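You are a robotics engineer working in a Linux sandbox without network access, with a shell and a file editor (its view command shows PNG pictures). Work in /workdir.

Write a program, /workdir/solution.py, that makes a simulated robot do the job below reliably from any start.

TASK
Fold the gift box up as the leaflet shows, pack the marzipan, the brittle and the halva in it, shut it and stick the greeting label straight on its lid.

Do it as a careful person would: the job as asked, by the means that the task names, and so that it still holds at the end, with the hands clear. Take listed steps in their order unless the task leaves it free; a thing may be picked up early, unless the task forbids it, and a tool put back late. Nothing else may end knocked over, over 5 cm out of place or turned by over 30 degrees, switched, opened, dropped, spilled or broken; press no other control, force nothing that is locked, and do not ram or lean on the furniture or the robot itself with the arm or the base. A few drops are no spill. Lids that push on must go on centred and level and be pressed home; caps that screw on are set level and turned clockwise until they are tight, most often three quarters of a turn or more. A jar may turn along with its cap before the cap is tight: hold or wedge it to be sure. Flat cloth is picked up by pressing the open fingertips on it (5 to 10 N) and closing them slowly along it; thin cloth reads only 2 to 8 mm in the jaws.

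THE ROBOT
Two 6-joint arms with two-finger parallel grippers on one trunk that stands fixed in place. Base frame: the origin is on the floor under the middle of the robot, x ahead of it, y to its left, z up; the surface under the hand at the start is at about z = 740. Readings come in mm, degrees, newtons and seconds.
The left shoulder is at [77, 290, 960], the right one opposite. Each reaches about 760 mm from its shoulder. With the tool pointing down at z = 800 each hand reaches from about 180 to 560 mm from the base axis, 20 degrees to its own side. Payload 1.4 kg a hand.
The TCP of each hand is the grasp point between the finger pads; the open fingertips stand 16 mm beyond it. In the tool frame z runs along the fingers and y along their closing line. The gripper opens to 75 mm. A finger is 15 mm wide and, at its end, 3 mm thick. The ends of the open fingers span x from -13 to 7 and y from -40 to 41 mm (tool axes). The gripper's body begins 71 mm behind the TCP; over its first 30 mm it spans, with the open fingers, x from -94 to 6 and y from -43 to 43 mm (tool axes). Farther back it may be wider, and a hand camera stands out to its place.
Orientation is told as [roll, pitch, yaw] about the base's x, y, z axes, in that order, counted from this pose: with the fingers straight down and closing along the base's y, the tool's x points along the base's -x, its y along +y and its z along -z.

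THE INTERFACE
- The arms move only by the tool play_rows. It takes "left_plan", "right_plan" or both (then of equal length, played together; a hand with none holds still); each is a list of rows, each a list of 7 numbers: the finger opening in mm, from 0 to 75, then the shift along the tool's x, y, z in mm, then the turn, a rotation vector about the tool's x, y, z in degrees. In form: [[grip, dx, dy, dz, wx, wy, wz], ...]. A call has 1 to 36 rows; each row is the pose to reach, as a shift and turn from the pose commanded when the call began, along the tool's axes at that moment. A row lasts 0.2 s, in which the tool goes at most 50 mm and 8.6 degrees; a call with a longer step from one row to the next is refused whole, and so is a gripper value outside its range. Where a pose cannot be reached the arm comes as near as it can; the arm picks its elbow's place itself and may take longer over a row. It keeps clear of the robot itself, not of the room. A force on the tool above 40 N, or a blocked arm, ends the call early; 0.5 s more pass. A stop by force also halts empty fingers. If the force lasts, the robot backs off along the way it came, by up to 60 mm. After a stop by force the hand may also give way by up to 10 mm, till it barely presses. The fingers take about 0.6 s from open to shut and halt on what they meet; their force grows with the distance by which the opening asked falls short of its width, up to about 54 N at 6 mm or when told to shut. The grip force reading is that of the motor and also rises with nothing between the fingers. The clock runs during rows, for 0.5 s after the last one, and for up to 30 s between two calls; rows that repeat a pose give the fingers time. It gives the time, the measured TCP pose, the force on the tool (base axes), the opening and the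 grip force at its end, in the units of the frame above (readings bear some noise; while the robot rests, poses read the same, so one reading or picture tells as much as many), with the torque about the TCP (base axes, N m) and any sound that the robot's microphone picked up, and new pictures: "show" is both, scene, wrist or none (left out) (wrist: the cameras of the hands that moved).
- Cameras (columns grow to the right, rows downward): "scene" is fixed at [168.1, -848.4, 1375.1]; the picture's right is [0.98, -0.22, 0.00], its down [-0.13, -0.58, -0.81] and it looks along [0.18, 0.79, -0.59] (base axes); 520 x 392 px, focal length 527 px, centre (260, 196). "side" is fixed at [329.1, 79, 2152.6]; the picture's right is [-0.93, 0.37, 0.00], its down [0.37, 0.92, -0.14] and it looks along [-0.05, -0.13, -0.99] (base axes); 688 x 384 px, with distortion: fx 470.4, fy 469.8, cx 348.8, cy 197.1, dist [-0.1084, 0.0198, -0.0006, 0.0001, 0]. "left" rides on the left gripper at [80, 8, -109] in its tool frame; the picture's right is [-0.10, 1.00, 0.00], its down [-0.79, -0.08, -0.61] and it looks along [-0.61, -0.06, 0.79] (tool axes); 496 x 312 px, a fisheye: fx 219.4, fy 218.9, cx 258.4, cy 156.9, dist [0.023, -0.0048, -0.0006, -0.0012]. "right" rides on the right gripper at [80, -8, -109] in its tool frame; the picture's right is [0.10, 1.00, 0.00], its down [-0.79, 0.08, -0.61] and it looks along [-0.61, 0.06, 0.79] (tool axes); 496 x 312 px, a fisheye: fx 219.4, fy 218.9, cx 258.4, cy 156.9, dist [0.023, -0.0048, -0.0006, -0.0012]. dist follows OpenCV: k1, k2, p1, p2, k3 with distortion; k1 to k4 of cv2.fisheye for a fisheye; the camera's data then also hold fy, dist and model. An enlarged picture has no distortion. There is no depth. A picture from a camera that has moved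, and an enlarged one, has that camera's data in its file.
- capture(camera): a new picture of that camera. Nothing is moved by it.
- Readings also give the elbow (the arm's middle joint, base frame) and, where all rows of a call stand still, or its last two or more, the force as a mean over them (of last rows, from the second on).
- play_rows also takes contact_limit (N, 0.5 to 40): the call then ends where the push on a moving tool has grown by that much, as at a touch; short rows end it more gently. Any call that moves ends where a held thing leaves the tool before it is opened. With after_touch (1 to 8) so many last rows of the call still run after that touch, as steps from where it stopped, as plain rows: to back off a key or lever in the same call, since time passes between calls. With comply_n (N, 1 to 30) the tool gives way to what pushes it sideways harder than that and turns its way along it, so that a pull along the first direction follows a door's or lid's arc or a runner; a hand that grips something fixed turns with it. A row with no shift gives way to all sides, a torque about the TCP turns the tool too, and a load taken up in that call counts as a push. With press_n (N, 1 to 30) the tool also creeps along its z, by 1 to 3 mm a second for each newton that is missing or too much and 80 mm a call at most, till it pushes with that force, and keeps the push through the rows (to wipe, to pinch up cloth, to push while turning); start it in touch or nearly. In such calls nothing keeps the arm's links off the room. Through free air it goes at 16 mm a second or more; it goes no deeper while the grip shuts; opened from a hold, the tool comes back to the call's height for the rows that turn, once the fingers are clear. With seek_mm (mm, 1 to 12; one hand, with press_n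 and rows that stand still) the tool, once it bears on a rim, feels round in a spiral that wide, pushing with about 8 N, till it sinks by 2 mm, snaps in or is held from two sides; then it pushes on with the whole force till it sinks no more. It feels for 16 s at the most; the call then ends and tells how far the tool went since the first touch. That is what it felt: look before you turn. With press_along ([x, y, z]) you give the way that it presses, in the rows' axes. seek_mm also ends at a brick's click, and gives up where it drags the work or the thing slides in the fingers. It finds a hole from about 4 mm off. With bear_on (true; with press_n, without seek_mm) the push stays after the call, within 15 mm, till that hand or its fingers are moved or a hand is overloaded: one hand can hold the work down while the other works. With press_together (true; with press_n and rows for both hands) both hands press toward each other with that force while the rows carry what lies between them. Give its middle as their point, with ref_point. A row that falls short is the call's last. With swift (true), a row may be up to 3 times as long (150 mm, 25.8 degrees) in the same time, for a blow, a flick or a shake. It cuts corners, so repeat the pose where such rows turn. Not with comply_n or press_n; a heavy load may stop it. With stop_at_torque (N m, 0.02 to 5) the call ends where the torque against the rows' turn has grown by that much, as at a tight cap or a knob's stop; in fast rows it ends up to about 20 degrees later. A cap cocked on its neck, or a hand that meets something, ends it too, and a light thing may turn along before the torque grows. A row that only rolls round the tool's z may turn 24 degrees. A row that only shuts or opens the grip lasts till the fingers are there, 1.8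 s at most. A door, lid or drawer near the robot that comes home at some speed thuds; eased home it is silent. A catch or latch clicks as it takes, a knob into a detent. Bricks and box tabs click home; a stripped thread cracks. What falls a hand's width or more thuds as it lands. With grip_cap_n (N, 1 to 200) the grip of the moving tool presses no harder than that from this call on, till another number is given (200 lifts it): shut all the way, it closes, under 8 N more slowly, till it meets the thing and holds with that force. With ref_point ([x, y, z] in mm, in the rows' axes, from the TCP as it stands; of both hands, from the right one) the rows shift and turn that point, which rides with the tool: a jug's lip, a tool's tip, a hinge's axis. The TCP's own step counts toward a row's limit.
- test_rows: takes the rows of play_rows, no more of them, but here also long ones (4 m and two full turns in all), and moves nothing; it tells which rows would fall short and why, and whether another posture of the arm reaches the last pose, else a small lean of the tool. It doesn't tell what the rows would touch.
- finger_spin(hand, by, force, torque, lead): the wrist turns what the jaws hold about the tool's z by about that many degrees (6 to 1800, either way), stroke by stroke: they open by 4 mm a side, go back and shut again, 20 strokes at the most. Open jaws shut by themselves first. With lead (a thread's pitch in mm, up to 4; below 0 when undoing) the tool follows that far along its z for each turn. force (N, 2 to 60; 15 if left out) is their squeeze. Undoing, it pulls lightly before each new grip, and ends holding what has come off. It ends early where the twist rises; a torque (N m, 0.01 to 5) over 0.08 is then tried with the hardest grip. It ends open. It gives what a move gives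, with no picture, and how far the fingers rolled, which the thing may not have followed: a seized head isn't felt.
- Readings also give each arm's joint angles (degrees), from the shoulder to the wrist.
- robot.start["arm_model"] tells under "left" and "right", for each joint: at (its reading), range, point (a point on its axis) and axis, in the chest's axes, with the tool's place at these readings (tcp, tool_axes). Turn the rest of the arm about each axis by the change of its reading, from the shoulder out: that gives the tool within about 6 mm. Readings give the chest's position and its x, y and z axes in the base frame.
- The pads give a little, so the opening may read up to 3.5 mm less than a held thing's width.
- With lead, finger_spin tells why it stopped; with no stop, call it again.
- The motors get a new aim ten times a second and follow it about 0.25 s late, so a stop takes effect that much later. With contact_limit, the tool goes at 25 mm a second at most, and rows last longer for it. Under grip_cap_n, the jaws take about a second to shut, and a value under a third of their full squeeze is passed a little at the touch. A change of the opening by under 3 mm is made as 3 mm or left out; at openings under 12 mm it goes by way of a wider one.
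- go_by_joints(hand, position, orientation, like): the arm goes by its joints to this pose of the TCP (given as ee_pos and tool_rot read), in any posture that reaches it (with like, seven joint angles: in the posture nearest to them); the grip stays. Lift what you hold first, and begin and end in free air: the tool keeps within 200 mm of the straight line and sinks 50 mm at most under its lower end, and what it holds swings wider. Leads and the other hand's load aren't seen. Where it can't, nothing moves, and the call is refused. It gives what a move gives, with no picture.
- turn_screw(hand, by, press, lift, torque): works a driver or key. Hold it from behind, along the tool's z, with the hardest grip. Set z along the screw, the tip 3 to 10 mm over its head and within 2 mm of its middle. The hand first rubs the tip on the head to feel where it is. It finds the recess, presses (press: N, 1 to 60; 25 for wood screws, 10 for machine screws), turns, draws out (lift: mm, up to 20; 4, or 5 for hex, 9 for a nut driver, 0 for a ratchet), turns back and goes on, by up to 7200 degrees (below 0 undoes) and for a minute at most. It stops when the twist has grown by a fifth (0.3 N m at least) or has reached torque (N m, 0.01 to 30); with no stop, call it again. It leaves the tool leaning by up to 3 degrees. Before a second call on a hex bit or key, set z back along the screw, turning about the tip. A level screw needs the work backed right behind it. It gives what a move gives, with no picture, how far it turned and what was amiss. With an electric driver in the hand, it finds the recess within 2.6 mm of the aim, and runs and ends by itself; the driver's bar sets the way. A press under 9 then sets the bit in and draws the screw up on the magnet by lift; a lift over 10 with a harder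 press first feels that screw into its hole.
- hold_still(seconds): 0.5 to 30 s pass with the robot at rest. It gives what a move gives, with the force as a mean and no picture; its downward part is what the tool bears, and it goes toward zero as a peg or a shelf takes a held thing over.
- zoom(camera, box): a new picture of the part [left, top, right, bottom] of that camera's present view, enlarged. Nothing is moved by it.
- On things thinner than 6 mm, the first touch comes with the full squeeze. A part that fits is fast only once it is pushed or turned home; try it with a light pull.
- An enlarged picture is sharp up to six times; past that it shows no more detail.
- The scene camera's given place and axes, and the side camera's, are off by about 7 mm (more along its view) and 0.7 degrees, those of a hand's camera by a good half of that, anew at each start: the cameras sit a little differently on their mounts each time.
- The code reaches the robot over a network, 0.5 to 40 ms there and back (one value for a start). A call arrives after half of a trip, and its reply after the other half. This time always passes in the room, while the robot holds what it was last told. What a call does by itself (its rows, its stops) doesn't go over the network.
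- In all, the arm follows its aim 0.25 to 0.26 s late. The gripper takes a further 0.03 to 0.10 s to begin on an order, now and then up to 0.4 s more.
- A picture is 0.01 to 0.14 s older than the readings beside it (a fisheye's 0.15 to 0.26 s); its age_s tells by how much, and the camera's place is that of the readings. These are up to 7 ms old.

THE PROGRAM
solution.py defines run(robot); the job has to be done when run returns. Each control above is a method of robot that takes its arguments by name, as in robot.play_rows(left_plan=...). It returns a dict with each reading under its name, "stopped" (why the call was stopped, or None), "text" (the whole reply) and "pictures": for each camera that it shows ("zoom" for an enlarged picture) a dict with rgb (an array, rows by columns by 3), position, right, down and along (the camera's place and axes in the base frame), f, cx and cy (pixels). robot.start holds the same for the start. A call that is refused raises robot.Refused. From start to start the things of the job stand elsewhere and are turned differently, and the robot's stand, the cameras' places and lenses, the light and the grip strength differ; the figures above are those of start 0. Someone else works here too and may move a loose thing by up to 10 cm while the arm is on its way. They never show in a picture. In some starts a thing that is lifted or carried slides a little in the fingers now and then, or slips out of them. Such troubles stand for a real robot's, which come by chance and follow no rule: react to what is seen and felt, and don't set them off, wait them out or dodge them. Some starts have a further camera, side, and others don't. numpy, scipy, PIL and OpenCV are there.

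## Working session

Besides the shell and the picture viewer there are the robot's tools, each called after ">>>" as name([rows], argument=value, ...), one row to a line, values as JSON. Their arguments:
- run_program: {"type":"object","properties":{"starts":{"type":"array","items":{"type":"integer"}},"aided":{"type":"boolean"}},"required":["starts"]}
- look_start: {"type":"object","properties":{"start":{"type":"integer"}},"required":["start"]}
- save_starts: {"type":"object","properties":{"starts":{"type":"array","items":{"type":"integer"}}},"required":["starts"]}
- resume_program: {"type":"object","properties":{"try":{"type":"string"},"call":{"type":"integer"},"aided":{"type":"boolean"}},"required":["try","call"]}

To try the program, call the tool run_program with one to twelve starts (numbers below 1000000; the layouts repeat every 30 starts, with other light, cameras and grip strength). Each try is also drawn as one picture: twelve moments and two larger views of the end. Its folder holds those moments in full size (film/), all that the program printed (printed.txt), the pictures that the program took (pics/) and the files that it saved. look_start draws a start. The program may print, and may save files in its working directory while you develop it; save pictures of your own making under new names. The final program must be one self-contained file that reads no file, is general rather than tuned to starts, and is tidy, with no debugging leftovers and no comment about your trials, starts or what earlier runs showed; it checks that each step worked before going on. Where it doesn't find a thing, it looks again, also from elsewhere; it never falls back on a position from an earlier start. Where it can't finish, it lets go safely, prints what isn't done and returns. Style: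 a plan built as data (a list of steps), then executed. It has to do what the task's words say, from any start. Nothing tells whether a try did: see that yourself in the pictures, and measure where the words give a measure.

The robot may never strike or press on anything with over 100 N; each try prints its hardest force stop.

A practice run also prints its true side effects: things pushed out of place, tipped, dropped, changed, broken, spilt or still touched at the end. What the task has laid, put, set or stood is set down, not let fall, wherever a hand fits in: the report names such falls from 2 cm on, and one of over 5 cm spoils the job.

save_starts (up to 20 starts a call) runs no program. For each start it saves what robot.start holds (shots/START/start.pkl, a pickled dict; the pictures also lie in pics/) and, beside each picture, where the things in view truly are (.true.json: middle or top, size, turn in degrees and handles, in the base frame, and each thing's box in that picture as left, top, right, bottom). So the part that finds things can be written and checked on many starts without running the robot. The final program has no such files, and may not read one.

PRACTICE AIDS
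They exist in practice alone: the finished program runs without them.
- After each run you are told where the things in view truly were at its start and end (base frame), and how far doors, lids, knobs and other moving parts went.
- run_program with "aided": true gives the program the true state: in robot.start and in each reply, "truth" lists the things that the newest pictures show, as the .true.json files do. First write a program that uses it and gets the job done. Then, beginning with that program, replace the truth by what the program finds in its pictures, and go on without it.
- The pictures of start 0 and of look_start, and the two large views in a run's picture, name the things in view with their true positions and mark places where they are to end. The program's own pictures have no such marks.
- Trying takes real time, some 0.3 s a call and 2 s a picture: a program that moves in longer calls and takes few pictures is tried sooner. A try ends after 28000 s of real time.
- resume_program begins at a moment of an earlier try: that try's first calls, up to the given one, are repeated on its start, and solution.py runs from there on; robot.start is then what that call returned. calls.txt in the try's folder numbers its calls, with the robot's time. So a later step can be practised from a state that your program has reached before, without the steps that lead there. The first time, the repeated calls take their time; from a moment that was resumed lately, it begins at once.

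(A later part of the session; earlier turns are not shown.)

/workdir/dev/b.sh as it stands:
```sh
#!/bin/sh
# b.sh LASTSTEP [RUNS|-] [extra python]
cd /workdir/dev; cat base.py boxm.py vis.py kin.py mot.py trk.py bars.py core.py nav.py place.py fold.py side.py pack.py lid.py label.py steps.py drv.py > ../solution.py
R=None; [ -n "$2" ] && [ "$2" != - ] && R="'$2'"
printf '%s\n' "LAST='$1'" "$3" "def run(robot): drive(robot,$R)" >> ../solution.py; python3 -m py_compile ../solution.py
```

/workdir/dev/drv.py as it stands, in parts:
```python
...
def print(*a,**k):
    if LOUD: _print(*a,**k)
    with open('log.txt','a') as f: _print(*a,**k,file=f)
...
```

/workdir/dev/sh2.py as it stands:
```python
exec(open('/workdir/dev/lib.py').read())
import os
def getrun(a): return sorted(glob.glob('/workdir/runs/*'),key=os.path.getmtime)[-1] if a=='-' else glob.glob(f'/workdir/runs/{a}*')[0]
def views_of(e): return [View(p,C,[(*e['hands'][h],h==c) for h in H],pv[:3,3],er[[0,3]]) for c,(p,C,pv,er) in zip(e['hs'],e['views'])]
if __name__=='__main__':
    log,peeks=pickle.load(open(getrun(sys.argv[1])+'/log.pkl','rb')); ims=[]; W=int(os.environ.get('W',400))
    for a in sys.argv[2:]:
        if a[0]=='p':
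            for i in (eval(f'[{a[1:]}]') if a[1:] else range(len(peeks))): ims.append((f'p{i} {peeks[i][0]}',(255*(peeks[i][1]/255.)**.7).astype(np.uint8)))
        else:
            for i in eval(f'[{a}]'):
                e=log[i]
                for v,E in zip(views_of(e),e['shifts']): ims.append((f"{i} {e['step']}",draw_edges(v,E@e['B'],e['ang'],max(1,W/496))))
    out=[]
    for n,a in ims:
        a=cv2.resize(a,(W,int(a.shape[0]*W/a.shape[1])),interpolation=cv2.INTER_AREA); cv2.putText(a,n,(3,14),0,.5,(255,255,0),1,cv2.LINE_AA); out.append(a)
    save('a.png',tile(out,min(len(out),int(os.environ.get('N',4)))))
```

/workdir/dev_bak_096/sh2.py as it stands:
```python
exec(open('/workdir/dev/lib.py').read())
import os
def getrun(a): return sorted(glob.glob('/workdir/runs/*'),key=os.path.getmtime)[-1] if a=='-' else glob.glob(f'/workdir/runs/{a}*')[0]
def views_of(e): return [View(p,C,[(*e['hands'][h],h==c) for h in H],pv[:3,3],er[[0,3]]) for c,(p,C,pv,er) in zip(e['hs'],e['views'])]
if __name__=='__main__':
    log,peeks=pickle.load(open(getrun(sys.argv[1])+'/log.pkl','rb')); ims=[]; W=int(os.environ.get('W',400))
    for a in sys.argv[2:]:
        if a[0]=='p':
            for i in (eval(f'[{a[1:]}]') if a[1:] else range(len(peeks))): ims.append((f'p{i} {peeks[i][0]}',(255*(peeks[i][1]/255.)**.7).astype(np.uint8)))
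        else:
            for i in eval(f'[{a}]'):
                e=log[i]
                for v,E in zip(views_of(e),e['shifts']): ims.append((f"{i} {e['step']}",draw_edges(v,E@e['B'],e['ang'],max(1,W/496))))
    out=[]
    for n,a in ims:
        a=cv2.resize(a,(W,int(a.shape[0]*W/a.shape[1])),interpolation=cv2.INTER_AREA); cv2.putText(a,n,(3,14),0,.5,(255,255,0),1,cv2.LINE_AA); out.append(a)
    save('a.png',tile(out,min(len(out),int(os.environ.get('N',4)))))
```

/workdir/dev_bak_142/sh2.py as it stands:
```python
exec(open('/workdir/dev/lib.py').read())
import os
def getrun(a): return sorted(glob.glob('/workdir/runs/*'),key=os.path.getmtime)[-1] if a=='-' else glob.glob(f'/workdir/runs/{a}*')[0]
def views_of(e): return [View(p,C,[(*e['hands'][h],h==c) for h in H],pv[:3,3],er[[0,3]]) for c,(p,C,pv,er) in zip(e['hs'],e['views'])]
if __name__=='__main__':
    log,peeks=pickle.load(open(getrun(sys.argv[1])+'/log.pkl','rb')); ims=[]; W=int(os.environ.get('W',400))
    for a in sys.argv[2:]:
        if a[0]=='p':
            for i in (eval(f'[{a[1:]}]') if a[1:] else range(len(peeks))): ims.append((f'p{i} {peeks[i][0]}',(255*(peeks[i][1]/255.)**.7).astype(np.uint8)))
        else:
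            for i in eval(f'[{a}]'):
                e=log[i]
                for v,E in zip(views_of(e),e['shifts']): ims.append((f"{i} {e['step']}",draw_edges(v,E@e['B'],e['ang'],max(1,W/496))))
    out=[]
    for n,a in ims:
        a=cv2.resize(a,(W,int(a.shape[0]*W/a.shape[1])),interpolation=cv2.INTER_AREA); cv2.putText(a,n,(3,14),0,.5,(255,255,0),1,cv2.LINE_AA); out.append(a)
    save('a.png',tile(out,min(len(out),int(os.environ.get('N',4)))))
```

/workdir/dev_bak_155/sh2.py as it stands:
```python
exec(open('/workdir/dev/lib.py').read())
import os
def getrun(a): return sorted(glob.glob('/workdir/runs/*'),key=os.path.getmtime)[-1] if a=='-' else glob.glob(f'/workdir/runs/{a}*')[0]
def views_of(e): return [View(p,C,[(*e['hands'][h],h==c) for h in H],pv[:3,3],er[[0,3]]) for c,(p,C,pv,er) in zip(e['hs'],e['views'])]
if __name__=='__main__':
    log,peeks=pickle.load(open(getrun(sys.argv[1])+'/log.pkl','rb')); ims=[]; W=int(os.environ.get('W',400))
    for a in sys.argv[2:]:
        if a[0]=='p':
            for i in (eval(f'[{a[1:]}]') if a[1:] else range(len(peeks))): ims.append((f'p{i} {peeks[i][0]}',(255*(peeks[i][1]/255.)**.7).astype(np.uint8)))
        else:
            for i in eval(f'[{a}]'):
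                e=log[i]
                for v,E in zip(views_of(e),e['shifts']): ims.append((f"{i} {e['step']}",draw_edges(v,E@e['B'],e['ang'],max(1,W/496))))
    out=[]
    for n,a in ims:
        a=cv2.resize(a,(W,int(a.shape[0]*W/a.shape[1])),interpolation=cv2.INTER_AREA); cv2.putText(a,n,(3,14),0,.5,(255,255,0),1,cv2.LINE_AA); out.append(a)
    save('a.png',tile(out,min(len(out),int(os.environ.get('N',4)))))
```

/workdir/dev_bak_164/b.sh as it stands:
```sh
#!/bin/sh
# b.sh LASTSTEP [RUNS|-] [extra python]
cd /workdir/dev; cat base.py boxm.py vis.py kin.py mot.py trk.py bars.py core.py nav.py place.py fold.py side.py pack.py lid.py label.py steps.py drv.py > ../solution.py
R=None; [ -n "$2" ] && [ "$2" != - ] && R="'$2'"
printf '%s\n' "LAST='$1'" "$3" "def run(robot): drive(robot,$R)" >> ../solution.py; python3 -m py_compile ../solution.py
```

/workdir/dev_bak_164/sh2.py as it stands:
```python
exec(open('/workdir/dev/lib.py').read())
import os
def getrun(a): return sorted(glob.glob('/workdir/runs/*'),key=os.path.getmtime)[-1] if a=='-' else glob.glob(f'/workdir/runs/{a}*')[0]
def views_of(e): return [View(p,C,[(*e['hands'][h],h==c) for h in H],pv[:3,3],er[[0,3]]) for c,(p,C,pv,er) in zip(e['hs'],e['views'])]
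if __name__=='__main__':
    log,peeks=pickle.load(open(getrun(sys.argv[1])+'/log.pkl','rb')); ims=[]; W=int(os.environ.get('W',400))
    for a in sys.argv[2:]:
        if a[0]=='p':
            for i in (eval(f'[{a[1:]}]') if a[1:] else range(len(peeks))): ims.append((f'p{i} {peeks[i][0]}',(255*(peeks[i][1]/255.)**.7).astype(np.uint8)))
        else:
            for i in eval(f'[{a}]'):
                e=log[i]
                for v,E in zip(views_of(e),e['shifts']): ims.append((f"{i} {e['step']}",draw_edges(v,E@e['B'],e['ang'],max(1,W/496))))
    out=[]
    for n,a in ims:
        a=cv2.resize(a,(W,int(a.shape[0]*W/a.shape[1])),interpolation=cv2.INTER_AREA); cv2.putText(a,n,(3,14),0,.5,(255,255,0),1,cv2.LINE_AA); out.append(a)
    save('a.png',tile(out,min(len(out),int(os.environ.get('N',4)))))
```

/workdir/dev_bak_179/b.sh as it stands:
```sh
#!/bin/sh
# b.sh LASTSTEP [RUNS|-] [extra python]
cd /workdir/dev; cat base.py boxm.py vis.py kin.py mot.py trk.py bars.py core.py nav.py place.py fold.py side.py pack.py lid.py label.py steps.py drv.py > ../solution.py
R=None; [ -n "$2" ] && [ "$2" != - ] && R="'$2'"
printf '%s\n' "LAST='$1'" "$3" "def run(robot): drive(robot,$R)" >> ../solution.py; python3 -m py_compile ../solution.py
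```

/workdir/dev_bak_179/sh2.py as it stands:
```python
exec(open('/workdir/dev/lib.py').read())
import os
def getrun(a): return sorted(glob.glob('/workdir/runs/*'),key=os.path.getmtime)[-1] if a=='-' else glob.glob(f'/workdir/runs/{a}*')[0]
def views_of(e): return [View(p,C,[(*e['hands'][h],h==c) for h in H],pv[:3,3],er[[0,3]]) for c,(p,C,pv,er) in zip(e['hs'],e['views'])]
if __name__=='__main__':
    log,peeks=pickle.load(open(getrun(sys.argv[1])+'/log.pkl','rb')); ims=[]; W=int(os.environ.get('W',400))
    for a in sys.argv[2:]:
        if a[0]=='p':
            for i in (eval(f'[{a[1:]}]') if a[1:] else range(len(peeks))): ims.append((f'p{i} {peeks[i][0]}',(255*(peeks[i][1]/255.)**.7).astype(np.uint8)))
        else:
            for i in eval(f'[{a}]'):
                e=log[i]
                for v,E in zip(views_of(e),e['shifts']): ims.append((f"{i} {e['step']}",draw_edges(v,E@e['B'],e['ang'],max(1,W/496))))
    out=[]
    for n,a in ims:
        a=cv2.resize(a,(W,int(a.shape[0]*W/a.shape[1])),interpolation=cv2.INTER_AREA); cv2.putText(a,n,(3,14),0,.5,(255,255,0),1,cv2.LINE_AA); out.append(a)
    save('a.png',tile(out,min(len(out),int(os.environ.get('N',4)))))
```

```bash
cd /workdir/dev; cat lid.py nav.py; cat > /tmp/brd.py <<'E'
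import pickle,sys,glob
E
grep -n "board" drv.py | cut -c1-300; ls ../runs/180_start13 | head -20; grep -i "board\|side eff" ../runs/180_start13/*.txt | head -5 | cut -c1-300
```

```text
# The lid's angle as it is shut, the pinching hand's pitch, and its front fingertip's distance from the tuck flap's crease.
LID_KEYS=np.transpose([(20,0,45),(32,-6,45),(46,-17,45),(58,-28,44),(66,-33,42),(73,-35,38)])
class Lid(Pack):
    def tuck_grip(s,h,out=50,depth=38,**ang):
        """The tool's pose (box frame) with the tuck flap between the pads, the tips this deep below its edge."""
        return frames({**s.ang,**ang})['tuck']@at([300.6-depth,S[h]*out,0],Ry(90)@hand(h,15,0,90))
    def leave_tuck(s,h):
        if h in s.holding:
            s.holding.remove(h); s.follow({h:[(s.tuck_grip(h),44)]*3+[(s.tuck_grip(h,160,25),44)]},mm=20,kw=dict(grip_cap_n=200))
    def hold_tuck(s,h):
        """Takes the lid by its tuck flap and holds both upright."""
        if h in s.holding: return
        s.leave_tuck(OTHER[h]); s.let_go(OTHER[h]); s.travel(OTHER[h],s.home_pose(OTHER[h]),0); s.travel(h,s.frame[h]@s.tuck_grip(h,150,25),44); s.look(h,scan=dict(lid=(-3,25)))
        s.follow({h:[(s.tuck_grip(h),44),(s.tuck_grip(h),0)]},mm=15,hold=2,kw=dict(grip_cap_n=30)); s.gripping('the tuck flap',h)
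        s.ang.update(lid=0,tuck=0); s.follow({h:[(s.tuck_grip(h),0,[0,0,-3])]}); s.holding.add(h)
    def crease_wing(s,h):
        """Swings a wing of the lid far in, and farther again, till it stays square to the lid."""
        wing='wing'+LR[h]; spots=[(XL+78,S[h]*(YWING+r)) for r in (29,33,37,40)]; most=147
        for _ in range(3):
            keys=[(min(s.ang[wing],20)-20,45,0,0),(45,48,-6,0),(95,48,-26,0),(most,42,-46,0)]
            s.travel(h,s.frame[h]@at((30,S[h]*190,140),hand(h,45,-8)),0); s.look(h,must=False)
            s.follow({OTHER[h]:[(s.tuck_grip(OTHER[h]),0,[0,S[h]*2,-6])],h:[(at((82,S[h]*170,143),hand(h,45,0)),0)]+s.stroke(h,wing,keys,spots)}); s.wait(7)
            leave=s.stroke(h,wing,[keys[3],keys[2],(62,*keys[2][1:])],spots[3])
            s.follow({OTHER[h]:[(s.tuck_grip(OTHER[h]),0,[0,0,-3])],h:[w[:2] for w in leave]+[(back_off(leave[-1][0],70),0)]},mm=18)
            s.ang[wing]=85; s.look(h,scan={wing:(0,110)}); print('   wing',round(most),round(s.ang[wing]))
            if s.ang[wing]>87: break
            most=min(165,most+(93-s.ang[wing])/.62*(s.ang[wing]>62))
        s.expect(s.ang[wing]>80,'the wing springs back'); s.creased.add(wing)
    def pin_box(s,h):
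        """Presses the box on the table by the top of a side wall, clear of the lid."""
        def pin(out): return s.frame[h]@at([-44,S[h]*out,65.5],hand(h,38,-15))
        if h in s.holding: return
        s.travel(h,up(back_off(pin(93),40),10),0); s.look(h)
        for out in (93.5,89,97):
            s.move(mm=8,hold=2,**{h:up(pin(out),12)}); T=up(s.trimmed(h,pin(out)),np.clip(s.bot.err(h)[2],-7,7))
            s.move(mm=4,hold=2,**{h:[T,(T,0,[0,0,-10])]}); print('   pin',ints(tf(inv(s.frame[h])@s.arm[h].pose(),TIP)),ints(s.bot.r[h+'_wrist_force']))
            if s.bot.err(h)[2]>-8: return s.holding.add(h)
            s.move(mm=8,**{h:[T,up(T,25)]})
        raise Trouble('the finger misses the top of the wall')
    def fold_tuck(s,h):
        """Turns the tuck flap well past square, with the lid leaning back to leave the hand room."""
        def grip(lid,tuck): return s.tuck_grip(h,lid=lid,tuck=tuck),0,[.014*tuck,0,0]
        s.follow({h:[grip(-.27*a,a) for a in range(0,121,12)]},hold=1); s.wait(4)
        s.follow({h:[grip(*k)[:2] for k in ((-18,100),(0,80),(18,64),(3,64))]}); s.ang.update(lid=0,tuck=64); s.holding.remove(h)
        s.follow({h:[(s.tuck_grip(h),30)]*3+[(s.tuck_grip(h,60,-40),30)]},mm=20,kw=dict(grip_cap_n=200)); s.wait(.5)
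    def lid_pinch(s,h,lid,tuck,spare=0,less=0):
        """A waypoint with one finger behind the lid and the other on its tuck flap."""
        pitch,r=(np.interp(lid,LID_KEYS[0],row) for row in LID_KEYS[1:]); R=hand(h,0,pitch-2*less,90)
        F=frames(dict(back=90,lid=lid,tuck=tuck)); front=tf(F['tuck'],[XT+r-less,S[h]*32,-HALF_T])
        gap=(tf(inv(F['lid']),front)[2]+HALF_T)/abs(R[:,1]@F['lid'][:3,2])+spare
        return at(front,R,[1,np.sign(-R[0,1])*gap/2,15]),min(OPEN,gap),1.5*(tuck>50)*R[:,2]
    def lower_lid(s,h):
        """Pinches the tuck flap toward the lid, and swings the lid down till the flap is inside the front wall."""
        if s.ang['lid']>68: return
        def first(): return s.lid_pinch(h,s.ang['lid'],min(45,s.ang['tuck']-20),28,5)
        s.travel(h,s.frame[h]@planar(0,S[h]*40,0,8)@first()[0],first()[1]); s.look(h,must=False,scan=dict(lid=s.ang['lid']+np.array([-12,15]))); lid=s.ang['lid']
        keys=[(lid,70,30,4),(lid,95,30,2),(lid+2,114,30,1),(lid+4,116,0,1),(max(20,lid+5),118)]
        s.follow({h:[first()]+[s.lid_pinch(h,*k) for k in keys]},mm=8,hold=1); s.wait(1)
        for angles in (LID_KEYS[0,1:3],LID_KEYS[0,3:]):
            s.follow({h:[s.lid_pinch(h,max(a,lid+5),118) for a in angles]},mm=8,hold=1); print('   lid',ints(s.bot.err(h)),s.state(('lid','tuck')))
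            if np.linalg.norm(s.bot.err(h))>16:
                s.creased.discard(min('wingL','wingR',key=s.ang.get) if lid<30 else None); raise Trouble('the lid does not go down')
        s.ang.update(lid=73,tuck=95)
    def press_lid(s,h):
        """Presses the lid home with the finger that lies on it."""
        def press(lid,pitch,gap,force=0):
            R=hand(h,0,pitch,90)
            return at(tf(frames(dict(back=90,lid=lid))['lid'],[XT-40,S[h]*32,-HALF_T]),R,[1,np.sign(R[0,1])*gap/2,15]),gap,[0,0,-force]
        s.let_go(OTHER[h])
        if tf(s.arm[h].goal,TIP)[2]>870: s.travel(h,s.frame[h]@up(press(70,0,62)[0],30),62)
        else: s.follow({h:[press(74,-28,38,2),press(74,-14,48,2)]},mm=6)
        s.follow({h:[press(75,0,62,2),press(90,0,62,2),press(90,0,62,9)]},mm=6,hold=3); s.wait(6)
        s.follow({h:[press(90,0,62),(up(press(90,0,62)[0],60),62)]},mm=10); s.ang.update(lid=84,tuck=90,wingL=90,wingR=90)
        s.survey(lid=(0,92),tuck=(0,100)); s.expect(s.ang['lid']>84,'the lid is not shut')
@lru_cache
def hand_cloud(gap):
    pairs=[(part[:,None]+part[None]).reshape(-1,3)/2 for part in hand_parts(gap)]
    wrist=[(-44+60*c,60*si,z) for si,c in zip(*sincos(np.arange(0,360,45))) for z in (-165,-220)]
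    return np.unique(np.vstack(pairs+[wrist,np.linspace((0,0,-125),(70,0,-122),4)]).round(),axis=0)
def slab(T,length,width): return tf(T,[(x,y,0) for x in np.linspace(-length/2,length/2,int(length/18)+2) for y in np.linspace(-width/2,width/2,int(width/18)+2)])
class Travel(Core):
    def blocks(s):
        """The tops of the label, its feeder and the sweets, as far as they have been found: pose, length and width."""
        feeder=[] if s.label is None else [(s.label@planar(40,0,0),120,118),(s.label,85,60)]
        return feeder+[(up(T,SIZE[n][2]),*SIZE[n][:2]) for n,T in s.sweets.items()]
    def obstacles(s):
        """Points on top of everything that stands on the table."""
        F=stack(s.B,s.ang)
        return np.vstack([carry(F,RIM[::5],RIM_PANEL[::5]),carry(F,INNER,INNER_PANEL)]+[slab(*block) for block in s.blocks()])
    def room(s,poses,gap,load=()):
        """The least clearance of the hand, and of what it carries, in these poses."""
        tops=s.obstacles(); cloud=np.vstack([hand_cloud(gap),*load]); least=[]
        for T in poses:
            P=tf(T,cloud); P=P[P[:,2]<tops[:,2].max()+40]; near=tops[np.linalg.norm(tops[:,:2]-T[:2,3],axis=1)<300]
            d=P[:,None]-near; d[...,2]=np.maximum(d[...,2],0)
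            least.append(min(np.sqrt((d*d).sum(2).min(initial=1600)),(P[:,2]-TABLE+15).min(initial=40)))
        return np.array(least)
    def posture(s,h,T):
        a=s.arm[h]; bearing=np.degrees(np.arctan2(S[h]*T[1,3]-300,T[0,3]-60))
        return min((a.K.ik(T,[15-bearing,45,75,50,90,roll],50,3.5) for roll in (-50,50)),key=lambda t:t[1])
    def strain(s,h,*poses,spare=10):
        """A cost for poses that lie beyond the arm's reach, or close to the robot's body, the label feeder or the sweets."""
        costs=[]
        for T in poses:
            q,miss=s.posture(h,T); near=99
            for top,*size in s.blocks():
                P=tf(inv(top)@T,hand_cloud(0)); near=min(near,np.c_[np.abs(P[:,:2])-np.divide(size,2),P[:,2]].max(1).min())
            costs.append(25*miss+2*max(0,18-body_room(T))+4*max(0,q[2]-145)+5*max(0,spare-near))
        return max(costs)
    def in_reach(s,h,T):
        return h+' hand would fall short' not in s.robot.test_rows(**{h+'_plan':[as_row(s.arm[h].cmd,T,0)]})
    def travel(s,h,goal,grip=None,load=(),mm=35):
        """Goes to a pose by the lowest way that is clear of the things on the table, turning the joints evenly."""
        a=s.arm[h]; grip=a.grip if grip is None else grip; ways=[]
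        def raised(T,z): return up(T,max(0,z-tf(T,TIP)[2]))
        for z in (0,830,880,930,1010):
            for beside in ([],[s.B@at([-50,S[h]*240,95],hand(h,0,-20))]):
                stops=[a.goal]+[raised(T,z) for T in [a.goal]+beside+[goal]]+[goal]; qs=[s.posture(h,T)[0] for T in stops]
                way=[a.K.fk(q) for p,n in zip(qs,qs[1:]) for q in np.linspace(p,n,int(np.abs(n-p).max()/5)+2)[1:] if np.abs(n-p).max()>.1]
                room=s.room([a.goal]+way+[goal],max(grip,a.gap),load); ends=np.minimum(np.linalg.norm([T[:3,3]-a.goal[:3,3] for T in [a.goal]+way+[goal]],axis=1)/4+room[0],
                     np.linalg.norm([T[:3,3]-goal[:3,3] for T in [a.goal]+way+[goal]],axis=1)/4+room[-1])
                ways.append(((room-np.minimum(22,.7*ends)).min(),way))
                if ways[-1][0]>=0: break
            if ways[-1][0]>=0: break
        margin,way=max(ways,key=lambda w:w[0])
        if margin<0: print('   tight way',h,round(margin))
        s.move(mm=mm,deg=8,hold=2,**{h:[(T,grip) for T in way[:-1]+[goal]]})
LOOKOUTS=dict(left=[(400,310,910),(400,430,900),(400,200,900),(530,330,890),(290,330,900)],right=[(430,-420,960),(430,-500,960),(430,-320,960),(500,-450,930),(350,-450,960)])
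class Finding(Travel):
    def hunt(s,*names):
        """Looks over the table from one place after another till it has seen these things. Returns their poses."""
        found={n:(None,0) for n in names}; sought={h:[n for n in names if (n=='label')==(h=='right')] for h in H}
        for k in range(5):
            hs=[h for h in H if any(found[n][1]<.65 for n in sought[h])]; goals={h:at(LOOKOUTS[h][k],hand(h,0,-15,70)) for h in hs}
            if s.label is None and hs:
                s.move(mm=35,deg=7,hold=2,**{h:[(up(s.arm[h].goal,max(0,930-s.arm[h].goal[2,3])),OPEN),(goals[h],OPEN)] for h in hs})
            for h in hs:
                if s.label is not None: s.travel(h,goals[h],OPEN)
                v=s.view(h)
                for n in sought[h]:
                    found[n]=max(found[n],find_label(v) if n=='label' else find_block(v,n,BOARD_Z-2,(150,800),(-150,560)),key=lambda f:f[1])
            if hs: print('   found',*[f'{n}={score:.2f}' for n,(_,score) in found.items()])
        for n,(_,score) in found.items(): s.expect(score>.4,'the %s is not to be found'%n)
        return {n:T for n,(T,_) in found.items()}
    def find_things(s):
        s.sweets=s.hunt(*SIZE); s.label=s.sweets.pop('label')
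        places=np.array([T[:2,3] for T in s.sweets.values()]); row=np.linalg.svd(places-places.mean(0))[2][0]
        s.board=planar(*places.mean(0),np.degrees(np.arctan2(row[1],row[0])),BOARD_Z); s.check_things()
calls.txt
film
film.png
log.pkl
log.txt
pics
printed.txt
solution.py
state0.pkl
state1.pkl
state10.pkl
state11.pkl
state12.pkl
state13.pkl
state14.pkl
state15.pkl
state16.pkl
state17.pkl
state18.pkl
state19.pkl
```

```bash
cd /workdir/dev; cat drv.py | head -70 | cut -c1-260
```

```text
_print=print; _log=[]
def print(*a,**k):
    if LOUD: _print(*a,**k)
    with open('log.txt','a') as f: _print(*a,**k,file=f)
LOUD=0
def ints(v): return ','.join(f'{x:.0f}' for x in v)
SHORT={'front wall':'front','back wall':'back','lid':'lid','tuck flap':'tuck'}
for s_,n_ in (('left','L'),('right','R')):
    SHORT.update({s_+' outer wall':'outer'+n_,s_+' wall top':'top'+n_,s_+' inner wall':'inner'+n_,s_+' front ear':'earF'+n_,s_+' back ear':'earB'+n_,s_+' lid wing':'wing'+n_})
class Rec:
    def __init__(s,robot,n):
        s._r=robot; s.start=robot.start; s.Refused=robot.Refused; s.n=n; s.things={}; s.fresh={}; s.eat(robot.start)
    def eat(s,r):
        for t in r.get('truth',[]):
            s.things[t['name']]=t
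            if 'now' in t and t['name'][9:] in SHORT: s.fresh[SHORT[t['name'][9:]]]=t['now']
    def __getattr__(s,n):
        def f(**k):
            if n=='play_rows': s.fresh={}
            r=getattr(s._r,n)(**k); s.n+=1; s.eat(r)
            if 'heard' in r: print('   HEARD',s.n,r['heard'])
            return r
        return f
class Dev(Job):
    def check_things(s):
        T=s.robot.things
        for n,P in {**s.sweets,'greeting label':s.label}.items():
            if n in T: print('   ',n[:4],ints([*(P[:2,3]-T[n]['centre'][:2]),(yaw_of(P)-T[n]['yaw']+45)%90-45]),end='')
        print()
    def rel(s,name,turn=0):
        t=s.robot.things.get(name)
        if not t: return ''
        D=inv(s.true_B())@planar(*t['centre'][:2],t['yaw']+turn,t['centre'][2]); return ints([*D[:3,3],yaw_of(D),t['tilt']])
    def check_pinch(s):
        T,share,shown=fit_block(s.view('right'),'label',s.label,(12,12,5,.01,.01,10)); print('   pinch',f'{share:.2f} {shown:.2f}',ints(tf(inv(T)@s.arm['right'].pose(),TIP)),s.arm['right'].q.round())
    def label_truth(s): return s.rel('greeting label',90)
    def lies(s,name): s.view('left'); print('   lies',s.rel(name),round(s.packed[name]))
    def view(s,camera):
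        v=super().view(camera); s.views.append((s.step,camera,v.p,v.C,{h:(a.pose(),a.gap) for h,a in s.arm.items()},dict(s.robot.things))); return v
    def true_B(s):
        t=s.robot.things.get('gift box')
        if not t: return s.B
        lid=s.robot.things.get('gift box lid')
        if s.ang['lid']>84 and lid and lid['now']>84: return planar(*lid['centre'][:2],np.degrees(np.arctan2(lid['axis'][0],-lid['axis'][1])),CARD_Z)@planar(-LID_MIDDLE,0,0)
        return planar(*t['centre'][:2],t['yaw']+90,CARD_Z)
    def seen(s,hs,f):
        r=s.robot; D=inv(s.true_B())@f.B if r.things else np.eye(4); bad=[f'{n}={f.ang[n]:.0f}({a:.0f})' for n,a in r.fresh.items() if abs(a-f.ang[n])>(25 if n[:3] in ('top','inn') else 7)]
        if bad or not f.sound() or f.share<.66 or np.linalg.norm(D[:2,3])>20 or VERBOSE:
            print(f'  look#{len(s.log)}',''.join(h[0] for h in hs),f.count,f'{f.share:.2f} d{ints([*D[:2,3],yaw_of(D)])}',*bad,*[ints(e[:3]) for e in f.errors if VERBOSE])
        s.log.append(dict(step=s.step,views=[(v.p,v.C,v.pivot,v.error) for v in f.views],hs=hs,hands={h:(a.pose(),a.gap) for h,a in s.arm.items()},B0=s.B,ang0=dict(s.ang),B=f.B,ang=dict(f.ang),shifts=f.shifts,true=dict(r.fresh),trueB=s.true_B() if r.things els
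    def peek(s,name='',cam='scene',size=210,at=(10,0,60)):
        p=s.cams.get(cam) or s.robot.capture(camera=cam)['pictures'][cam]; s.cams[cam]=p
        if cam in H: p=s.robot.capture(camera=cam)['pictures'][cam]; s.cams.pop(cam)
        m=tf(s.B,at) if cam not in H else tf(pose(s.bot.r,cam),TIP); u=project(p,m); w=size*p['f']/np.linalg.norm(m-p['position']); hh,ww=p['rgb'].shape[:2]
        r=s.robot.zoom(camera=cam,box=[int(v) for v in (max(0,u[0]-w),max(0,u[1]-w*.7),min(ww,u[0]+w),min(hh,u[1]+w*.7))])
        s.peeks.append((f'{s.step} {name}',r['pictures']['zoom']['rgb']))
    def state(s,names=None): return ' '.join(f'{n}={a:.0f}' for n,a in s.ang.items() if abs(a)>9 and n not in s.robot.fresh and names is None).upper()+' '+ ' '.join(f'{n}={a:.{0 if names is None else 1}f}' for n,a in sorted(s.robot.fresh.items()) if (abs(a)>4 
    def follow(s,ways,**k):
        n=max(map(len,ways.values()))
        if not TRACE or n<=TRACE[0] or not s.step.startswith(TSTEP): return super().follow(ways,**k)
        for i in range(0,n,TRACE[0]):
            r=super().follow({h:w[i:i+TRACE[0]] or w[-1:] for h,w in ways.items()},**k); [s.robot.capture(camera=c) for c in list(s.cams)+list(ways)]
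            print('   ',i,ints([*s.true_B()[:2,3],yaw_of(s.true_B()),s.robot.things['gift box']['tilt']]),s.state(TRACE[1:]).split('  ')[-1],*[f'{ints(tf(inv(s.frame[h])@s.arm[h].pose(),TIP))} e{ints(s.frame[h][:3,:3].T@s.bot.err(h))}' for h in ways],*[f'F{int
            if TPEEK: s.peek(str(i),**TPEEK)
        return r
    def wait(s,seconds):
        super().wait(seconds)
        if PEEK and seconds>=PEEK: s.peek('wait',**WPEEK); [s.robot.capture(camera=c) for c in WCAM]; [s.robot.capture(camera=c) for c in s.cams]; print('   held',ints([*s.true_B()[:2,3],yaw_of(s.true_B())]) if s.robot.things else '',s.state(WATCH),*[f'e{ints(
    def attempt(s,stage,steps):
        s.stage=stage.name; s.index=len(stage.steps)-len(steps); super().attempt(stage,steps)
```

```bash
cd /workdir/dev; cat st.py; python3 - <<'E'
import pickle
for n in (50,52,53,54,56):
    try: d=pickle.load(open(f'/workdir/runs/180_start13/state{n}.pkl','rb'))
    except Exception as e: print(n,e); continue
    print(n,d['n'],{k[9:]:v['now'] for k,v in d['things'].items() if 'now' in v})
E
sed -n 70,100p drv.py | cut -c1-330; cat boxm.py | head -30
```

```text
import os,sys,glob,pickle
exec(''.join(open('/workdir/dev/'+f+'.py').read() for f in 'base boxm vis kin mot trk bars core nav place fold side pack lid label steps'.split()))
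def ints(v): return ','.join(f'{x:.0f}' for x in v)
def state(run,n):
    d=pickle.load(open(glob.glob(f'/workdir/runs/{run}*')[0]+f'/state{n}.pkl','rb')); s=Job.__new__(Job); s.arm={}
    for h,v in d.pop('arm').items():
        a=s.arm[h]=Arm.__new__(Arm); a.__dict__.update(v); a.K=Kin.__new__(Kin); a.K.__dict__.update(v['K'])
    s.__dict__.update(d); return s
50 456 {'left back ear': 89.5, 'right outer wall': 89.6, 'right wall top': 86.3, 'right front ear': 89.5, 'left lid wing': 91.4, 'left inner wall': 96.0, 'left wall top': 83.3, 'right inner wall': 93.0, 'right back ear': 89.5, 'left outer wall': 89.6, 'front wall': 90.4, 'back wall': 89.8, 'lid': 1.7, 'right lid wing': 92.8, 'p': -0.0, 'tuck flap': 1.4, 'left front ear': 89.5}
52 460 {'left back ear': 90.1, 'right outer wall': 89.6, 'right wall top': 86.3, 'right front ear': 89.5, 'left lid wing': 91.4, 'left inner wall': 88.3, 'left wall top': 92.0, 'right inner wall': 93.0, 'right back ear': 89.5, 'left outer wall': 90.4, 'front wall': 90.3, 'back wall': 89.8, 'lid': 1.7, 'right lid wing': 92.8, 'p': -0.0, 'tuck flap': 1.1, 'left front ear': 90.1}
53 465 {'left back ear': 90.1, 'right outer wall': 89.6, 'right wall top': 86.3, 'right front ear': 89.5, 'left lid wing': 91.4, 'left inner wall': 87.9, 'left wall top': 92.3, 'right inner wall': 93.0, 'right back ear': 89.5, 'left outer wall': 90.4, 'front wall': 90.3, 'back wall': 89.8, 'lid': 1.4, 'right lid wing': 92.8, 'p': -0.0, 'tuck flap': 67.1, 'left front ear': 90.1}
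54 465 {'left back ear': 90.1, 'right outer wall': 89.6, 'right wall top': 86.3, 'right front ear': 89.5, 'left lid wing': 91.4, 'left inner wall': 87.9, 'left wall top': 92.3, 'right inner wall': 93.0, 'right back ear': 89.5, 'left outer wall': 90.4, 'front wall': 90.3, 'back wall': 89.8, 'lid': 1.4, 'right lid wing': 92.8, 'p': -0.0, 'tuck flap': 67.1, 'left front ear': 90.1}
56 482 {'left back ear': 89.6, 'right outer wall': 89.6, 'right wall top': 86.1, 'right front ear': 89.5, 'left lid wing': 91.3, 'left inner wall': 87.1, 'left wall top': 92.2, 'right inner wall': 93.2, 'right back ear': 89.5, 'left outer wall': 89.6, 'front wall': 90.3, 'back wall': 89.8, 'lid': 16.5, 'right lid wing': 92.6, 'p': -0.0, 'tuck flap': 75.9, 'left front ear': 89.5}
        s.stage=stage.name; s.index=len(stage.steps)-len(steps); super().attempt(stage,steps)
    def perform(s,name,*args):
        s.count+=1; s.index+=1; s.step=f'{s.count}{name}'
        if name=='recover':
            s.troubles.append(f'{s.last}@{s.robot.n}'); s.index=99; s.peek('trouble'); [s.view(h) for h in H]
            if len(s.troubles)>MAXT: raise Finished
        s.last=s.step; super().perform(name,*args); t=s.robot.things.get('gift box')
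        print(s.count,name,*[a for a in args if isinstance(a,str)],'@',s.robot.n,ints([*t['centre'][:2],t['yaw']+90,t['tilt']]) if t else '',s.state())
        d={k:v for k,v in s.__dict__.items() if k not in ('robot','bot','arm','log','peeks','views')}
        pickle.dump({**d,'n':s.robot.n,'things':s.robot.things,'carrying':s.bot.carrying,'heard':s.bot.heard,'arm':{h:a.__dict__|{'K':a.K.__dict__} for h,a in s.arm.items()}},open(f'state{s.count}.pkl','wb'))
        if ' '.join([name,*map(str,args)]).startswith(LAST): raise Finished
class Finished(Exception): pass
def drive(robot,resume=None):
    """resume: (run, number of the last step done)"""
    if resume:
        import glob
        def off(f):
            a=pickle.load(open(f,'rb'))['arm']; return sum(np.abs(a[h]['q']-joints(robot.start,h)).sum() for h in H)
        f=min((f for r in resume.split(',') for f in glob.glob(f'/workdir/runs/{r}*/state*.pkl')),key=lambda f:(round(off(f),1),-int(f.split('state')[-1][:-4])))
        if off(f)>2: _print('NO STATE',f,off(f)); return
        d=pickle.load(open(f,'rb')); s=Dev.__new__(Dev); s.robot=Rec(robot,d.pop('n')); s.robot.things=d.pop('things')
        s.bot=Bot.__new__(Bot); s.bot.robot=s.robot; s.bot.r=robot.start; s.bot.heard=d.pop('heard'); s.bot.carrying=d.pop('carrying') or {}; s.arm=s.bot.arm={}
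        for h,v in d.pop('arm').items():
            a=s.arm[h]=Arm.__new__(Arm); a.__dict__.update(v); a.K=Kin.__new__(Kin); a.K.__dict__.update(v['K'])
        s.__dict__.update(d); s.ang.update(FIX); s.__dict__.update(SET)
    else: s=Dev(Rec(robot,0)); s.cams={c:p for c,p in robot.start['pictures'].items() if c not in H}; s.count=-1
    open('log.txt','w').close(); s.log=[]; s.peeks=[]; s.views=[]; s.troubles=[]; trail=[]; play=s.bot.play; plan=build_plan()
    def logged(ways,*a,**k):
        trail.extend((s.step,h,s.B,w[0],w[1],dict(s.ang),s.frame[h],s.robot.n,[(ways[g][min(i,len(ways[g])-1)][:2] if g in ways else (a.goal,a.grip)) for g,a in s.arm.items() if g!=h][0]) for h,v in ways.items() for i,w in enumerate(v)); return play(ways,*a,**k)
    s.bot.play=logged
    try:
# ---- the blank, flat, in the box frame: x to the lid, y to the left, z up from the card's middle plane
HALF_T=1.4
XW,XL,XT=61.6,124.6,244.3
YW,YTOP,YIN,YEDGE,YEAR,YWING=98.35,161.3,168.0,228.3,95.0,87.1
def mir(pts,sx=1,sy=1):
    p=np.array(pts,float)*[sx,sy]
    return p if sx*sy>0 else p[::-1]
def sym(pts):
    p=np.array(pts,float); return np.vstack([p,(p*[1,-1])[::-1]])
EAR=[(64.5,95),(121.7,95),(119.4,127),(105.8,151.8),(68.5,151.8),(64.5,148)]
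WING=[(126.5,87.1),(237.2,87.1),(218.3,140.6),(178.3,140.6),(161.3,131.4),(146.3,119.7),(138.3,111.8),(132,103),(128,95)]
PANELS={}
def add(name,parent,piv,axis,poly):
    poly=np.array(poly,float)
    if np.sum(poly[:,0]*np.roll(poly[:,1],-1)-poly[:,1]*np.roll(poly[:,0],-1))<0: poly=poly[::-1]
    PANELS[name]=dict(parent=parent,piv=np.r_[piv,0.],axis=np.r_[axis,0.],poly=poly)
add('base',None,(0,0),(1,0),sym([(-XW,YW),(XW,YW)]))
add('front','base',(-XW,0),(0,1),sym([(-XW,YEAR),(-124,YEAR),(-124,10),(-117,7),(-114,2)]))
add('back','base',(XW,0),(0,-1),sym([(XW,YEAR),(XL,YEAR)]))
add('lid','back',(XL,0),(0,-1),sym([(XL,YWING),(XT,YWING)]))
add('tuck','lid',(XT,0),(0,-1),sym([(XT,82.5),(283,82.3),(291.5,78.6),(297.2,71.4),(300.6,62)]))
for s,n in ((1,'L'),(-1,'R')):
    add('outer'+n,'base',(0,s*YW),(s,0),mir([(-62.5,YW),(62.5,YW),(62.5,YTOP),(-62.5,YTOP)],1,s))
    add('top'+n,'outer'+n,(0,s*YTOP),(s,0),mir([(-58,YTOP),(58,YTOP),(58,YIN),(-58,YIN)],1,s))
    add('inner'+n,'top'+n,(0,s*YIN),(s,0),mir([(-58,YIN),(58,YIN),(55.3,228.3),(-55.3,228.3)],1,s))
    add('earF'+n,'front',(0,s*YEAR),(s,0),mir(EAR,-1,s))
    add('earB'+n,'back',(0,s*YEAR),(s,0),mir(EAR,1,s))
    add('wing'+n,'lid',(0,s*YWING),(s,0),mir(WING,1,s))
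def frames(ang):
    F={}
```

```bash
cd /workdir; dev/b.sh lower_lid 180 'MAXT=0; PEEK=0; TSTEP=("55",); TRACE=(3,"lid","tuck","wingL","wingR"); TPEEK=dict(size=150,at=(0,0,110))'; sed -n 1,200p dev/mot.py
```

```text
H=('left','right')
DEAD=np.array([.34,1.2,.93,.74,.72,.62])
LASH=np.array([.18,.08,.05,.08,.08,.16])
STIFF=np.radians([75,70,70,10,10,10.])
FLEX=np.array([0,.02,.01,.6,.38,.3])
TIP=np.array([1.,0,16]); PALM=np.array([6.,0,-66])
def grav(K,q):
    T,p,a=K.chain(q)
    tau=np.zeros(6)
    for c,m,l in (((p[1]+p[2])/2,1.5,2),((p[2]+p[3])/2,1.,3),(p[4],.8,5),(tf(T,[-40,0,-110]),1.,6)):
        tau[:l]+=np.sum(a[:l]*np.cross((c-p[:l])/1000,[0,0,-9.8*m]),1)
    return tau
# The hand as balls (tool frame: middle and radius), for keeping it clear of the robot's crossbeam and shoulders.
BALLS=np.array([(x,side*y,z,r) for x,y,z,r in ((88,6,-122,30),(-6,45,-52,37),(-78,34,-59,46),(2,39,3,25),(-47,0,-189,54)) for side in (1,-1)])
def body_room(T):
    x,y,z=tf(T,BALLS[:,:3]).T; y=np.abs(y)
    def beyond(*d): return np.linalg.norm(np.maximum(d,0),axis=0)+np.minimum(np.max(d,0),0)
    return (np.minimum(beyond(x-149,np.abs(z-827)-24,y-418),beyond(np.hypot(x-36,y-290)-57,z-990))-BALLS[:,3]).min()
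def shun_body(T,room=6):
    """The pose tilted about the fingertips, by 20 degrees at most, till it is clear of the robot."""
    for _ in range(20):
        if body_room(T)>room: break
        slope=np.array([body_room(at(tf(T,TIP),rv(e)@T[:3,:3]))-body_room(T) for e in np.eye(3)])
        T=at(tf(T,TIP),rv(slope/(np.linalg.norm(slope)+1e-6))@T[:3,:3])
    return T
class Arm:
    bearing=TIP
    def __init__(s,h,r,model):
        s.h=h; s.K=Kin(model); s.off=np.zeros(6); s.mount=np.zeros(6); s.dead=DEAD.copy()
        s.q=joints(r,h); s.read(r); s.qc=s.q.copy(); s.cmd=s.K.fk(s.q); s.grip=min(75,r[h+'_finger_gap']); s.load=np.zeros(6); s.goal=s.pose(); s.F=np.zeros(3); s.lost=False
    def read(s,r):
        s.q=s.K.ik(pose(r,s.h),joints(r,s.h))[0]; s.gap=r[s.h+'_finger_gap']
    def lag(s): return np.clip((s.qc-s.load-s.q)/(.7*s.dead),-1,1)
    def bend(s,q,lag): return s.off+FLEX*grav(s.K,q)-LASH*lag
    def pose(s): return s.K.fk(s.q+s.bend(s.q,s.lag()))
    def camera(s,p): return s.pose()@inv(s.K.fk(s.q))@camT(p)@delta(s.mount)
    def rows(s,way):
        warned=0; out=[]; q=s.q.copy(); lag=s.lag()
        for T,g,F in way:
            qt,err=s.K.ik(T,q+s.off,spare=3.5)
            if err>3 and not warned: warned=1; print('unreachable',s.h,T[:3,3],R2rpy(T[:3,:3]),qt,err)
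            if err>12: raise Trouble('the %s hand cannot reach its work'%s.h)
            qn=qt-s.bend(qt,0)
            lag=np.clip(lag+(qn+LASH*lag-q)/.15,-1,1)
            q=qn+LASH*lag
            _,p,a=s.K.chain(q)
            load=np.sum(a*np.cross((tf(T,s.bearing)-p)/1000,F),1)/STIFF
            qc=np.clip(q+lag*s.dead+load,s.K.rng[:,0]+.3,s.K.rng[:,1]-.3)
            out.append((shun_body(s.K.fk(qc)),g,qc,load))
        return out
def apart(A,B):
    """The distance and the angle between two poses."""
    return np.array([np.linalg.norm(A[:3,3]-B[:3,3]),np.linalg.norm(logR(A[:3,:3].T@B[:3,:3]))])
def as_row(start,T,grip):
    D=inv(start)@T
    return [float(x) for x in (np.clip(grip,0,75),*D[:3,3],*logR(D[:3,:3]))]
SHORTFALL=' hand out of reach, approached as far as the arm can'
class Bot:
    """Moves the arms along ways of (pose, opening, force), and keeps track of what they were last told."""
    def __init__(s,robot):
        s.robot=robot; s.r=robot.start; s.heard=[]; s.carrying={}
        s.arm={h:Arm(h,s.r,s.r['arm_model'][h]) for h in H}
    def take(s,r):
        s.r=r; s.heard+=re.findall(r'\w+',str(r.get('heard','')))
        for a in s.arm.values(): a.read(r)
        return r
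    def resync(s,h):
        """After a stop the commanded pose is known only roughly. This sets it anew; the hand must be in free air."""
        a=s.arm[h]; pose={'position':a.cmd[:3,3].tolist(),'orientation':R2rpy(a.cmd[:3,:3]).tolist()}
        s.take(s.robot.go_by_joints(hand=h,like=s.r[h+'_joint angles'],**pose)); a.lost=False
    def play(s,ways,patience=5,**kw):
        n=max(len(v) for v in ways.values()); ways={h:v+[v[-1]]*(n-len(v)) for h,v in ways.items()}
        rows={h:s.arm[h].rows(v) for h,v in ways.items()}; fine={h:[(s.arm[h].cmd,)] for h in ways}; source=[0]
        for i in range(n):
            m=int(np.ceil(max(1e-3,*(max(apart(fine[h][-1][0],rows[h][i][0])/[49,8.4]) for h in ways)))); source+=[i]*m
            for h in ways: fine[h]+=[(interp(fine[h][-1][0],rows[h][i][0],(k+1)/m),)+rows[h][i][1:] for k in range(m)]
        for k in range(1,len(source),36):
            r=s.take(s.robot.play_rows(**{h+'_plan':[as_row(s.arm[h].cmd,T,g) for T,g,_,_ in v[k:k+36]] for h,v in fine.items()},**kw))
            hitch=r['stopped'] or ' '.join(r.get(h+SHORTFALL,'') for h in ways).strip()
            ended=re.search(r'row (\d+)',hitch); row=min(len(source)-1,k+(int(ended[1])-1 if ended else 35))
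            for h,v in fine.items():
                a=s.arm[h]; a.cmd,a.grip,a.qc,a.load=v[row]; a.goal=ways[h][source[row]][0]
                short=re.search(r'short by (\S+) mm and (\S+) deg',r.get(h+SHORTFALL,''))
                if short:
                    part=np.array(short.groups(),float)@[1,3]/(apart(a.cmd,v[row-1][0])@[1,3]+.1)
                    a.cmd=interp(a.cmd,v[row-1][0],min(1,part)); a.lost=True
            if not hitch: continue
            print('   HITCH',hitch[:90],*[ints(s.arm[h].goal[:3,3]) for h in ways],*[f'F{ints(r[h+"_wrist_force"])}' for h in H])
            if r['stopped']:
                kept={h:[(a.goal,a.grip,a.F)] for h,a in s.arm.items()}
                s.halted()
                if patience and ('left the tool' in hitch and not s.carrying or not any(h+' hand' in hitch for h in ways)):
                    return s.play({**kept,**{h:v[source[row]:] for h,v in ways.items()}},patience-1,**kw)
            elif patience:
                rest=[i for i in range(source[row],n) if any(apart(v[i][0],v[source[row]][0])@[1,3]>4 or v[i][1]!=s.arm[h].grip for h,v in ways.items())]
                return s.play({h:v[rest[0]:] for h,v in ways.items()},patience-1,**kw) if rest else r
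            for a in s.arm.values(): a.goal=a.pose(); a.F=np.zeros(3); a.lost=True
            raise Trouble(hitch)
        return s.r
    def move(s,mm=20,deg=5,hold=0,kw={},**tg):
        """each target: pose or (pose, grip[, force])"""
        legs={}
        for h,Ts in tg.items():
            if not isinstance(Ts,list): Ts=[Ts]
            a=s.arm[h]; A=a.goal; g0=a.grip; F0=a.F; v=[]
            for T in Ts:
                T=T if isinstance(T,tuple) else (T,)
                B=T[0]; g1=T[1] if len(T)>1 and T[1] is not None else g0; F1=np.array(T[2],float) if len(T)>2 else np.zeros(3)
                n=int(max(1,np.ceil(np.linalg.norm(A[:3,3]-B[:3,3])/mm),np.ceil(np.linalg.norm(logR(A[:3,:3].T@B[:3,:3]))/deg),np.ceil(np.linalg.norm(F1-F0)/3)))
                v+=[(interp(A,B,t),g0+(g1-g0)*t,F0+(F1-F0)*t) for t in np.arange(1,n+1)/n]
                A,g0,F0=B,g1,F1
            legs[h]=v+[v[-1]]*hold; a.F=F0
        return s.play(legs,**kw)
    def halted(s):
        for a in s.arm.values(): a.qc=a.q.copy(); a.cmd=a.K.fk(a.q); a.load=np.zeros(6)
    def err(s,h):
        a=s.arm[h]; return tf(a.pose(),TIP)-tf(a.goal,TIP)
def at(p,R,pt=TIP): return T_(R,np.asarray(p,float)-R@np.asarray(pt,float))
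```

>>> resume_program(try="180_start13", call=465, aided=true)

```text
start 13: the program ran to its end; ended at 1104 s after 16 calls; force stops 3, the hardest at 40 N; side effects: eid board was pushed out of place; eid box lid is still touched; eid box flap is still touched; eid box left roll is still touched; picture: runs/181_start13/film.png
truly, at the start (base frame, mm): gift box middle [299.0, -137.0, 741.0], turned -62.0 degrees; marzipan middle [285.0, 157.0, 757.0], turned -51.0 degrees; gift box inside top [303.0, -135.0, 743.0], turned -62.0 degrees; brittle middle [345.0, 213.0, 756.0], turned -47.0 degrees; halva middle [405.0, 269.0, 757.0], turned -43.0 degrees; greeting label middle [399.0, -476.0, 815.0], turned -98.0 degrees; gift box left back ear middle [322.0, 14.0, 741.0], turned to 0.0 degrees (shut 90.0, open 0.0); sweets board middle [345.0, 213.0, 744.0], turned -47.0 degrees; gift box right outer wall middle [361.0, -252.0, 741.0], turned to 0.0 degrees (shut 90.0, open 0.0); gift box right wall top middle [377.0, -283.0, 741.0], turned to 0.0 degrees (shut 90.0, open 0.0); gift box right front ear middle [277.0, -289.0, 741.0], turned to -0.0 degrees (shut 90.0, open 0.0); gift box left lid wing middle [410.0, 48.0, 741.0], turned to 0.0 degrees (shut 90.0, open 0.0); gift box left inner wall middle [205.0, 38.0, 741.0], turned to 0.0 degrees (shut 90.0, open 0.0); gift box left wall top middle [221.0, 8.0, 741.0], turned to 0.0 degrees (shut 90.0, open 0.0); gift box right inner wall middle [394.0, -313.0, 741.0], turned to 0.0 degrees (shut 90.0, open 0.0); gift box right back ear middle [438.0, -202.0, 741.0], turned to 0.0 degrees (shut 90.0, open 0.0)
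truly, at the end (base frame, mm): gift box middle [388.0, -74.0, 741.0], turned -79.0 degrees; marzipan middle [380.0, -13.0, 752.0], turned 10.0 degrees; gift box inside top [392.0, -73.0, 743.0], turned -79.0 degrees; brittle middle [397.0, -121.0, 751.0], turned 11.0 degrees; halva middle [387.0, -63.0, 752.0], turned 10.0 degrees; greeting label middle [399.0, -476.0, 815.0], turned -98.0 degrees; gift box tuck flap middle [351.0, -81.0, 827.0], turned to 138.2 degrees (shut 90.0, open 0.0); gift box lid middle [393.0, -73.0, 829.0], turned to 65.1 degrees (shut 90.0, open 0.0); gift box left lid wing middle [367.0, 10.0, 808.0], turned to 91.4 degrees (shut 90.0, open 0.0); gift box left wall top middle [370.0, 20.0, 804.0], turned to 92.6 degrees (shut 90.0, open 0.0); gift box left front ear middle [337.0, 13.0, 772.0], turned to 89.6 degrees (shut 90.0, open 0.0); gift box right lid wing middle [399.0, -159.0, 808.0], turned to 92.8 degrees (shut 90.0, open 0.0); gift box left outer wall middle [369.0, 23.0, 773.0], turned to 89.6 degrees (shut 90.0, open 0.0); gift box left inner wall middle [370.0, 16.0, 773.0], turned to 87.7 degrees (shut 90.0, open 0.0); gift box right wall top middle [406.0, -167.0, 805.0], turned to 86.2 degrees (shut 90.0, open 0.0); gift box front wall middle [328.0, -85.0, 773.0], turned to 90.3 degrees (shut 90.0, open 0.0)
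truly, parts that move: gift box left back ear turns from 90 (shut) to 0 (open) degrees: 0 at the start, -19.4 to 136.8 on the way, 90 at the end; gift box right outer wall turns from 90 (shut) to 0 (open) degrees: 0 at the start, -1.4 to 90.4 on the way, 89.6 at the end; gift box right wall top turns from 90 (shut) to 0 (open) degrees: 0 at the start, 0 to 89.7 on the way, 86.2 at the end; gift box right front ear turns from 90 (shut) to 0 (open) degrees: -0 at the start, -43.3 to 151.3 on the way, 89.5 at the end; gift box left lid wing turns from 90 (shut) to 0 (open) degrees: 0 at the start, -27.6 to 154.8 on the way, 91.4 at the end; gift box left inner wall turns from 90 (shut) to 0 (open) degrees: 0 at the start, -2.1 to 105 on the way, 87.7 at the end; gift box left wall top turns from 90 (shut) to 0 (open) degrees: 0 at the start, 0 to 99.3 on the way, 92.6 at the end; gift box right inner wall turns from 90 (shut) to 0 (open) degrees: 0 at the start, 0 to 111.3 on the way, 93 at the end
END 55lower_lid 481 []
```

```bash
cd /workdir; cat runs/181_start13/log.txt | cut -c1-200; W=400 N=4 python3 dev/sh2.py 181_start13 "" p0,1,2,3,4,5 2>&1 | tail -2
```

```text
  look#0 r 338 0.69 d-11,-10,-3 lid=-7(1)
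    0 388,-74,11,0  lid=3.4 tuck=81.3 wingL=91.4 wingR=92.8 66,-27,186 e-4,5,-0 F-2,5,16 F-9,-4,-0
    3 388,-74,11,0  lid=17.3 tuck=119.9 wingL=91.4 wingR=92.8 7,-27,144 e-5,5,2 F-2,4,16 F6,3,5
   lid 0,4,6  lid=36.6 tuck=131.6
   HITCH stopped in row 8 (right hand): the held thing left the tool; the commanded pose is now the 356,-119,823 F-0,1,3 F-1,0,2
   lid 3,3,6  lid=65.1 tuck=138.2
55 lower_lid right @ 481 388,-74,11,0 BACK=97 EARBL=89 OUTERR=84 INNERR=95 EARFR=89 EARBR=91 earFL=90 front=90 innerL=88 lid=65 outerL=90 topL=93 topR=86 tuck=138 wingL=91 wingR=93
       ~^^^
IndexError: string index out of range
```

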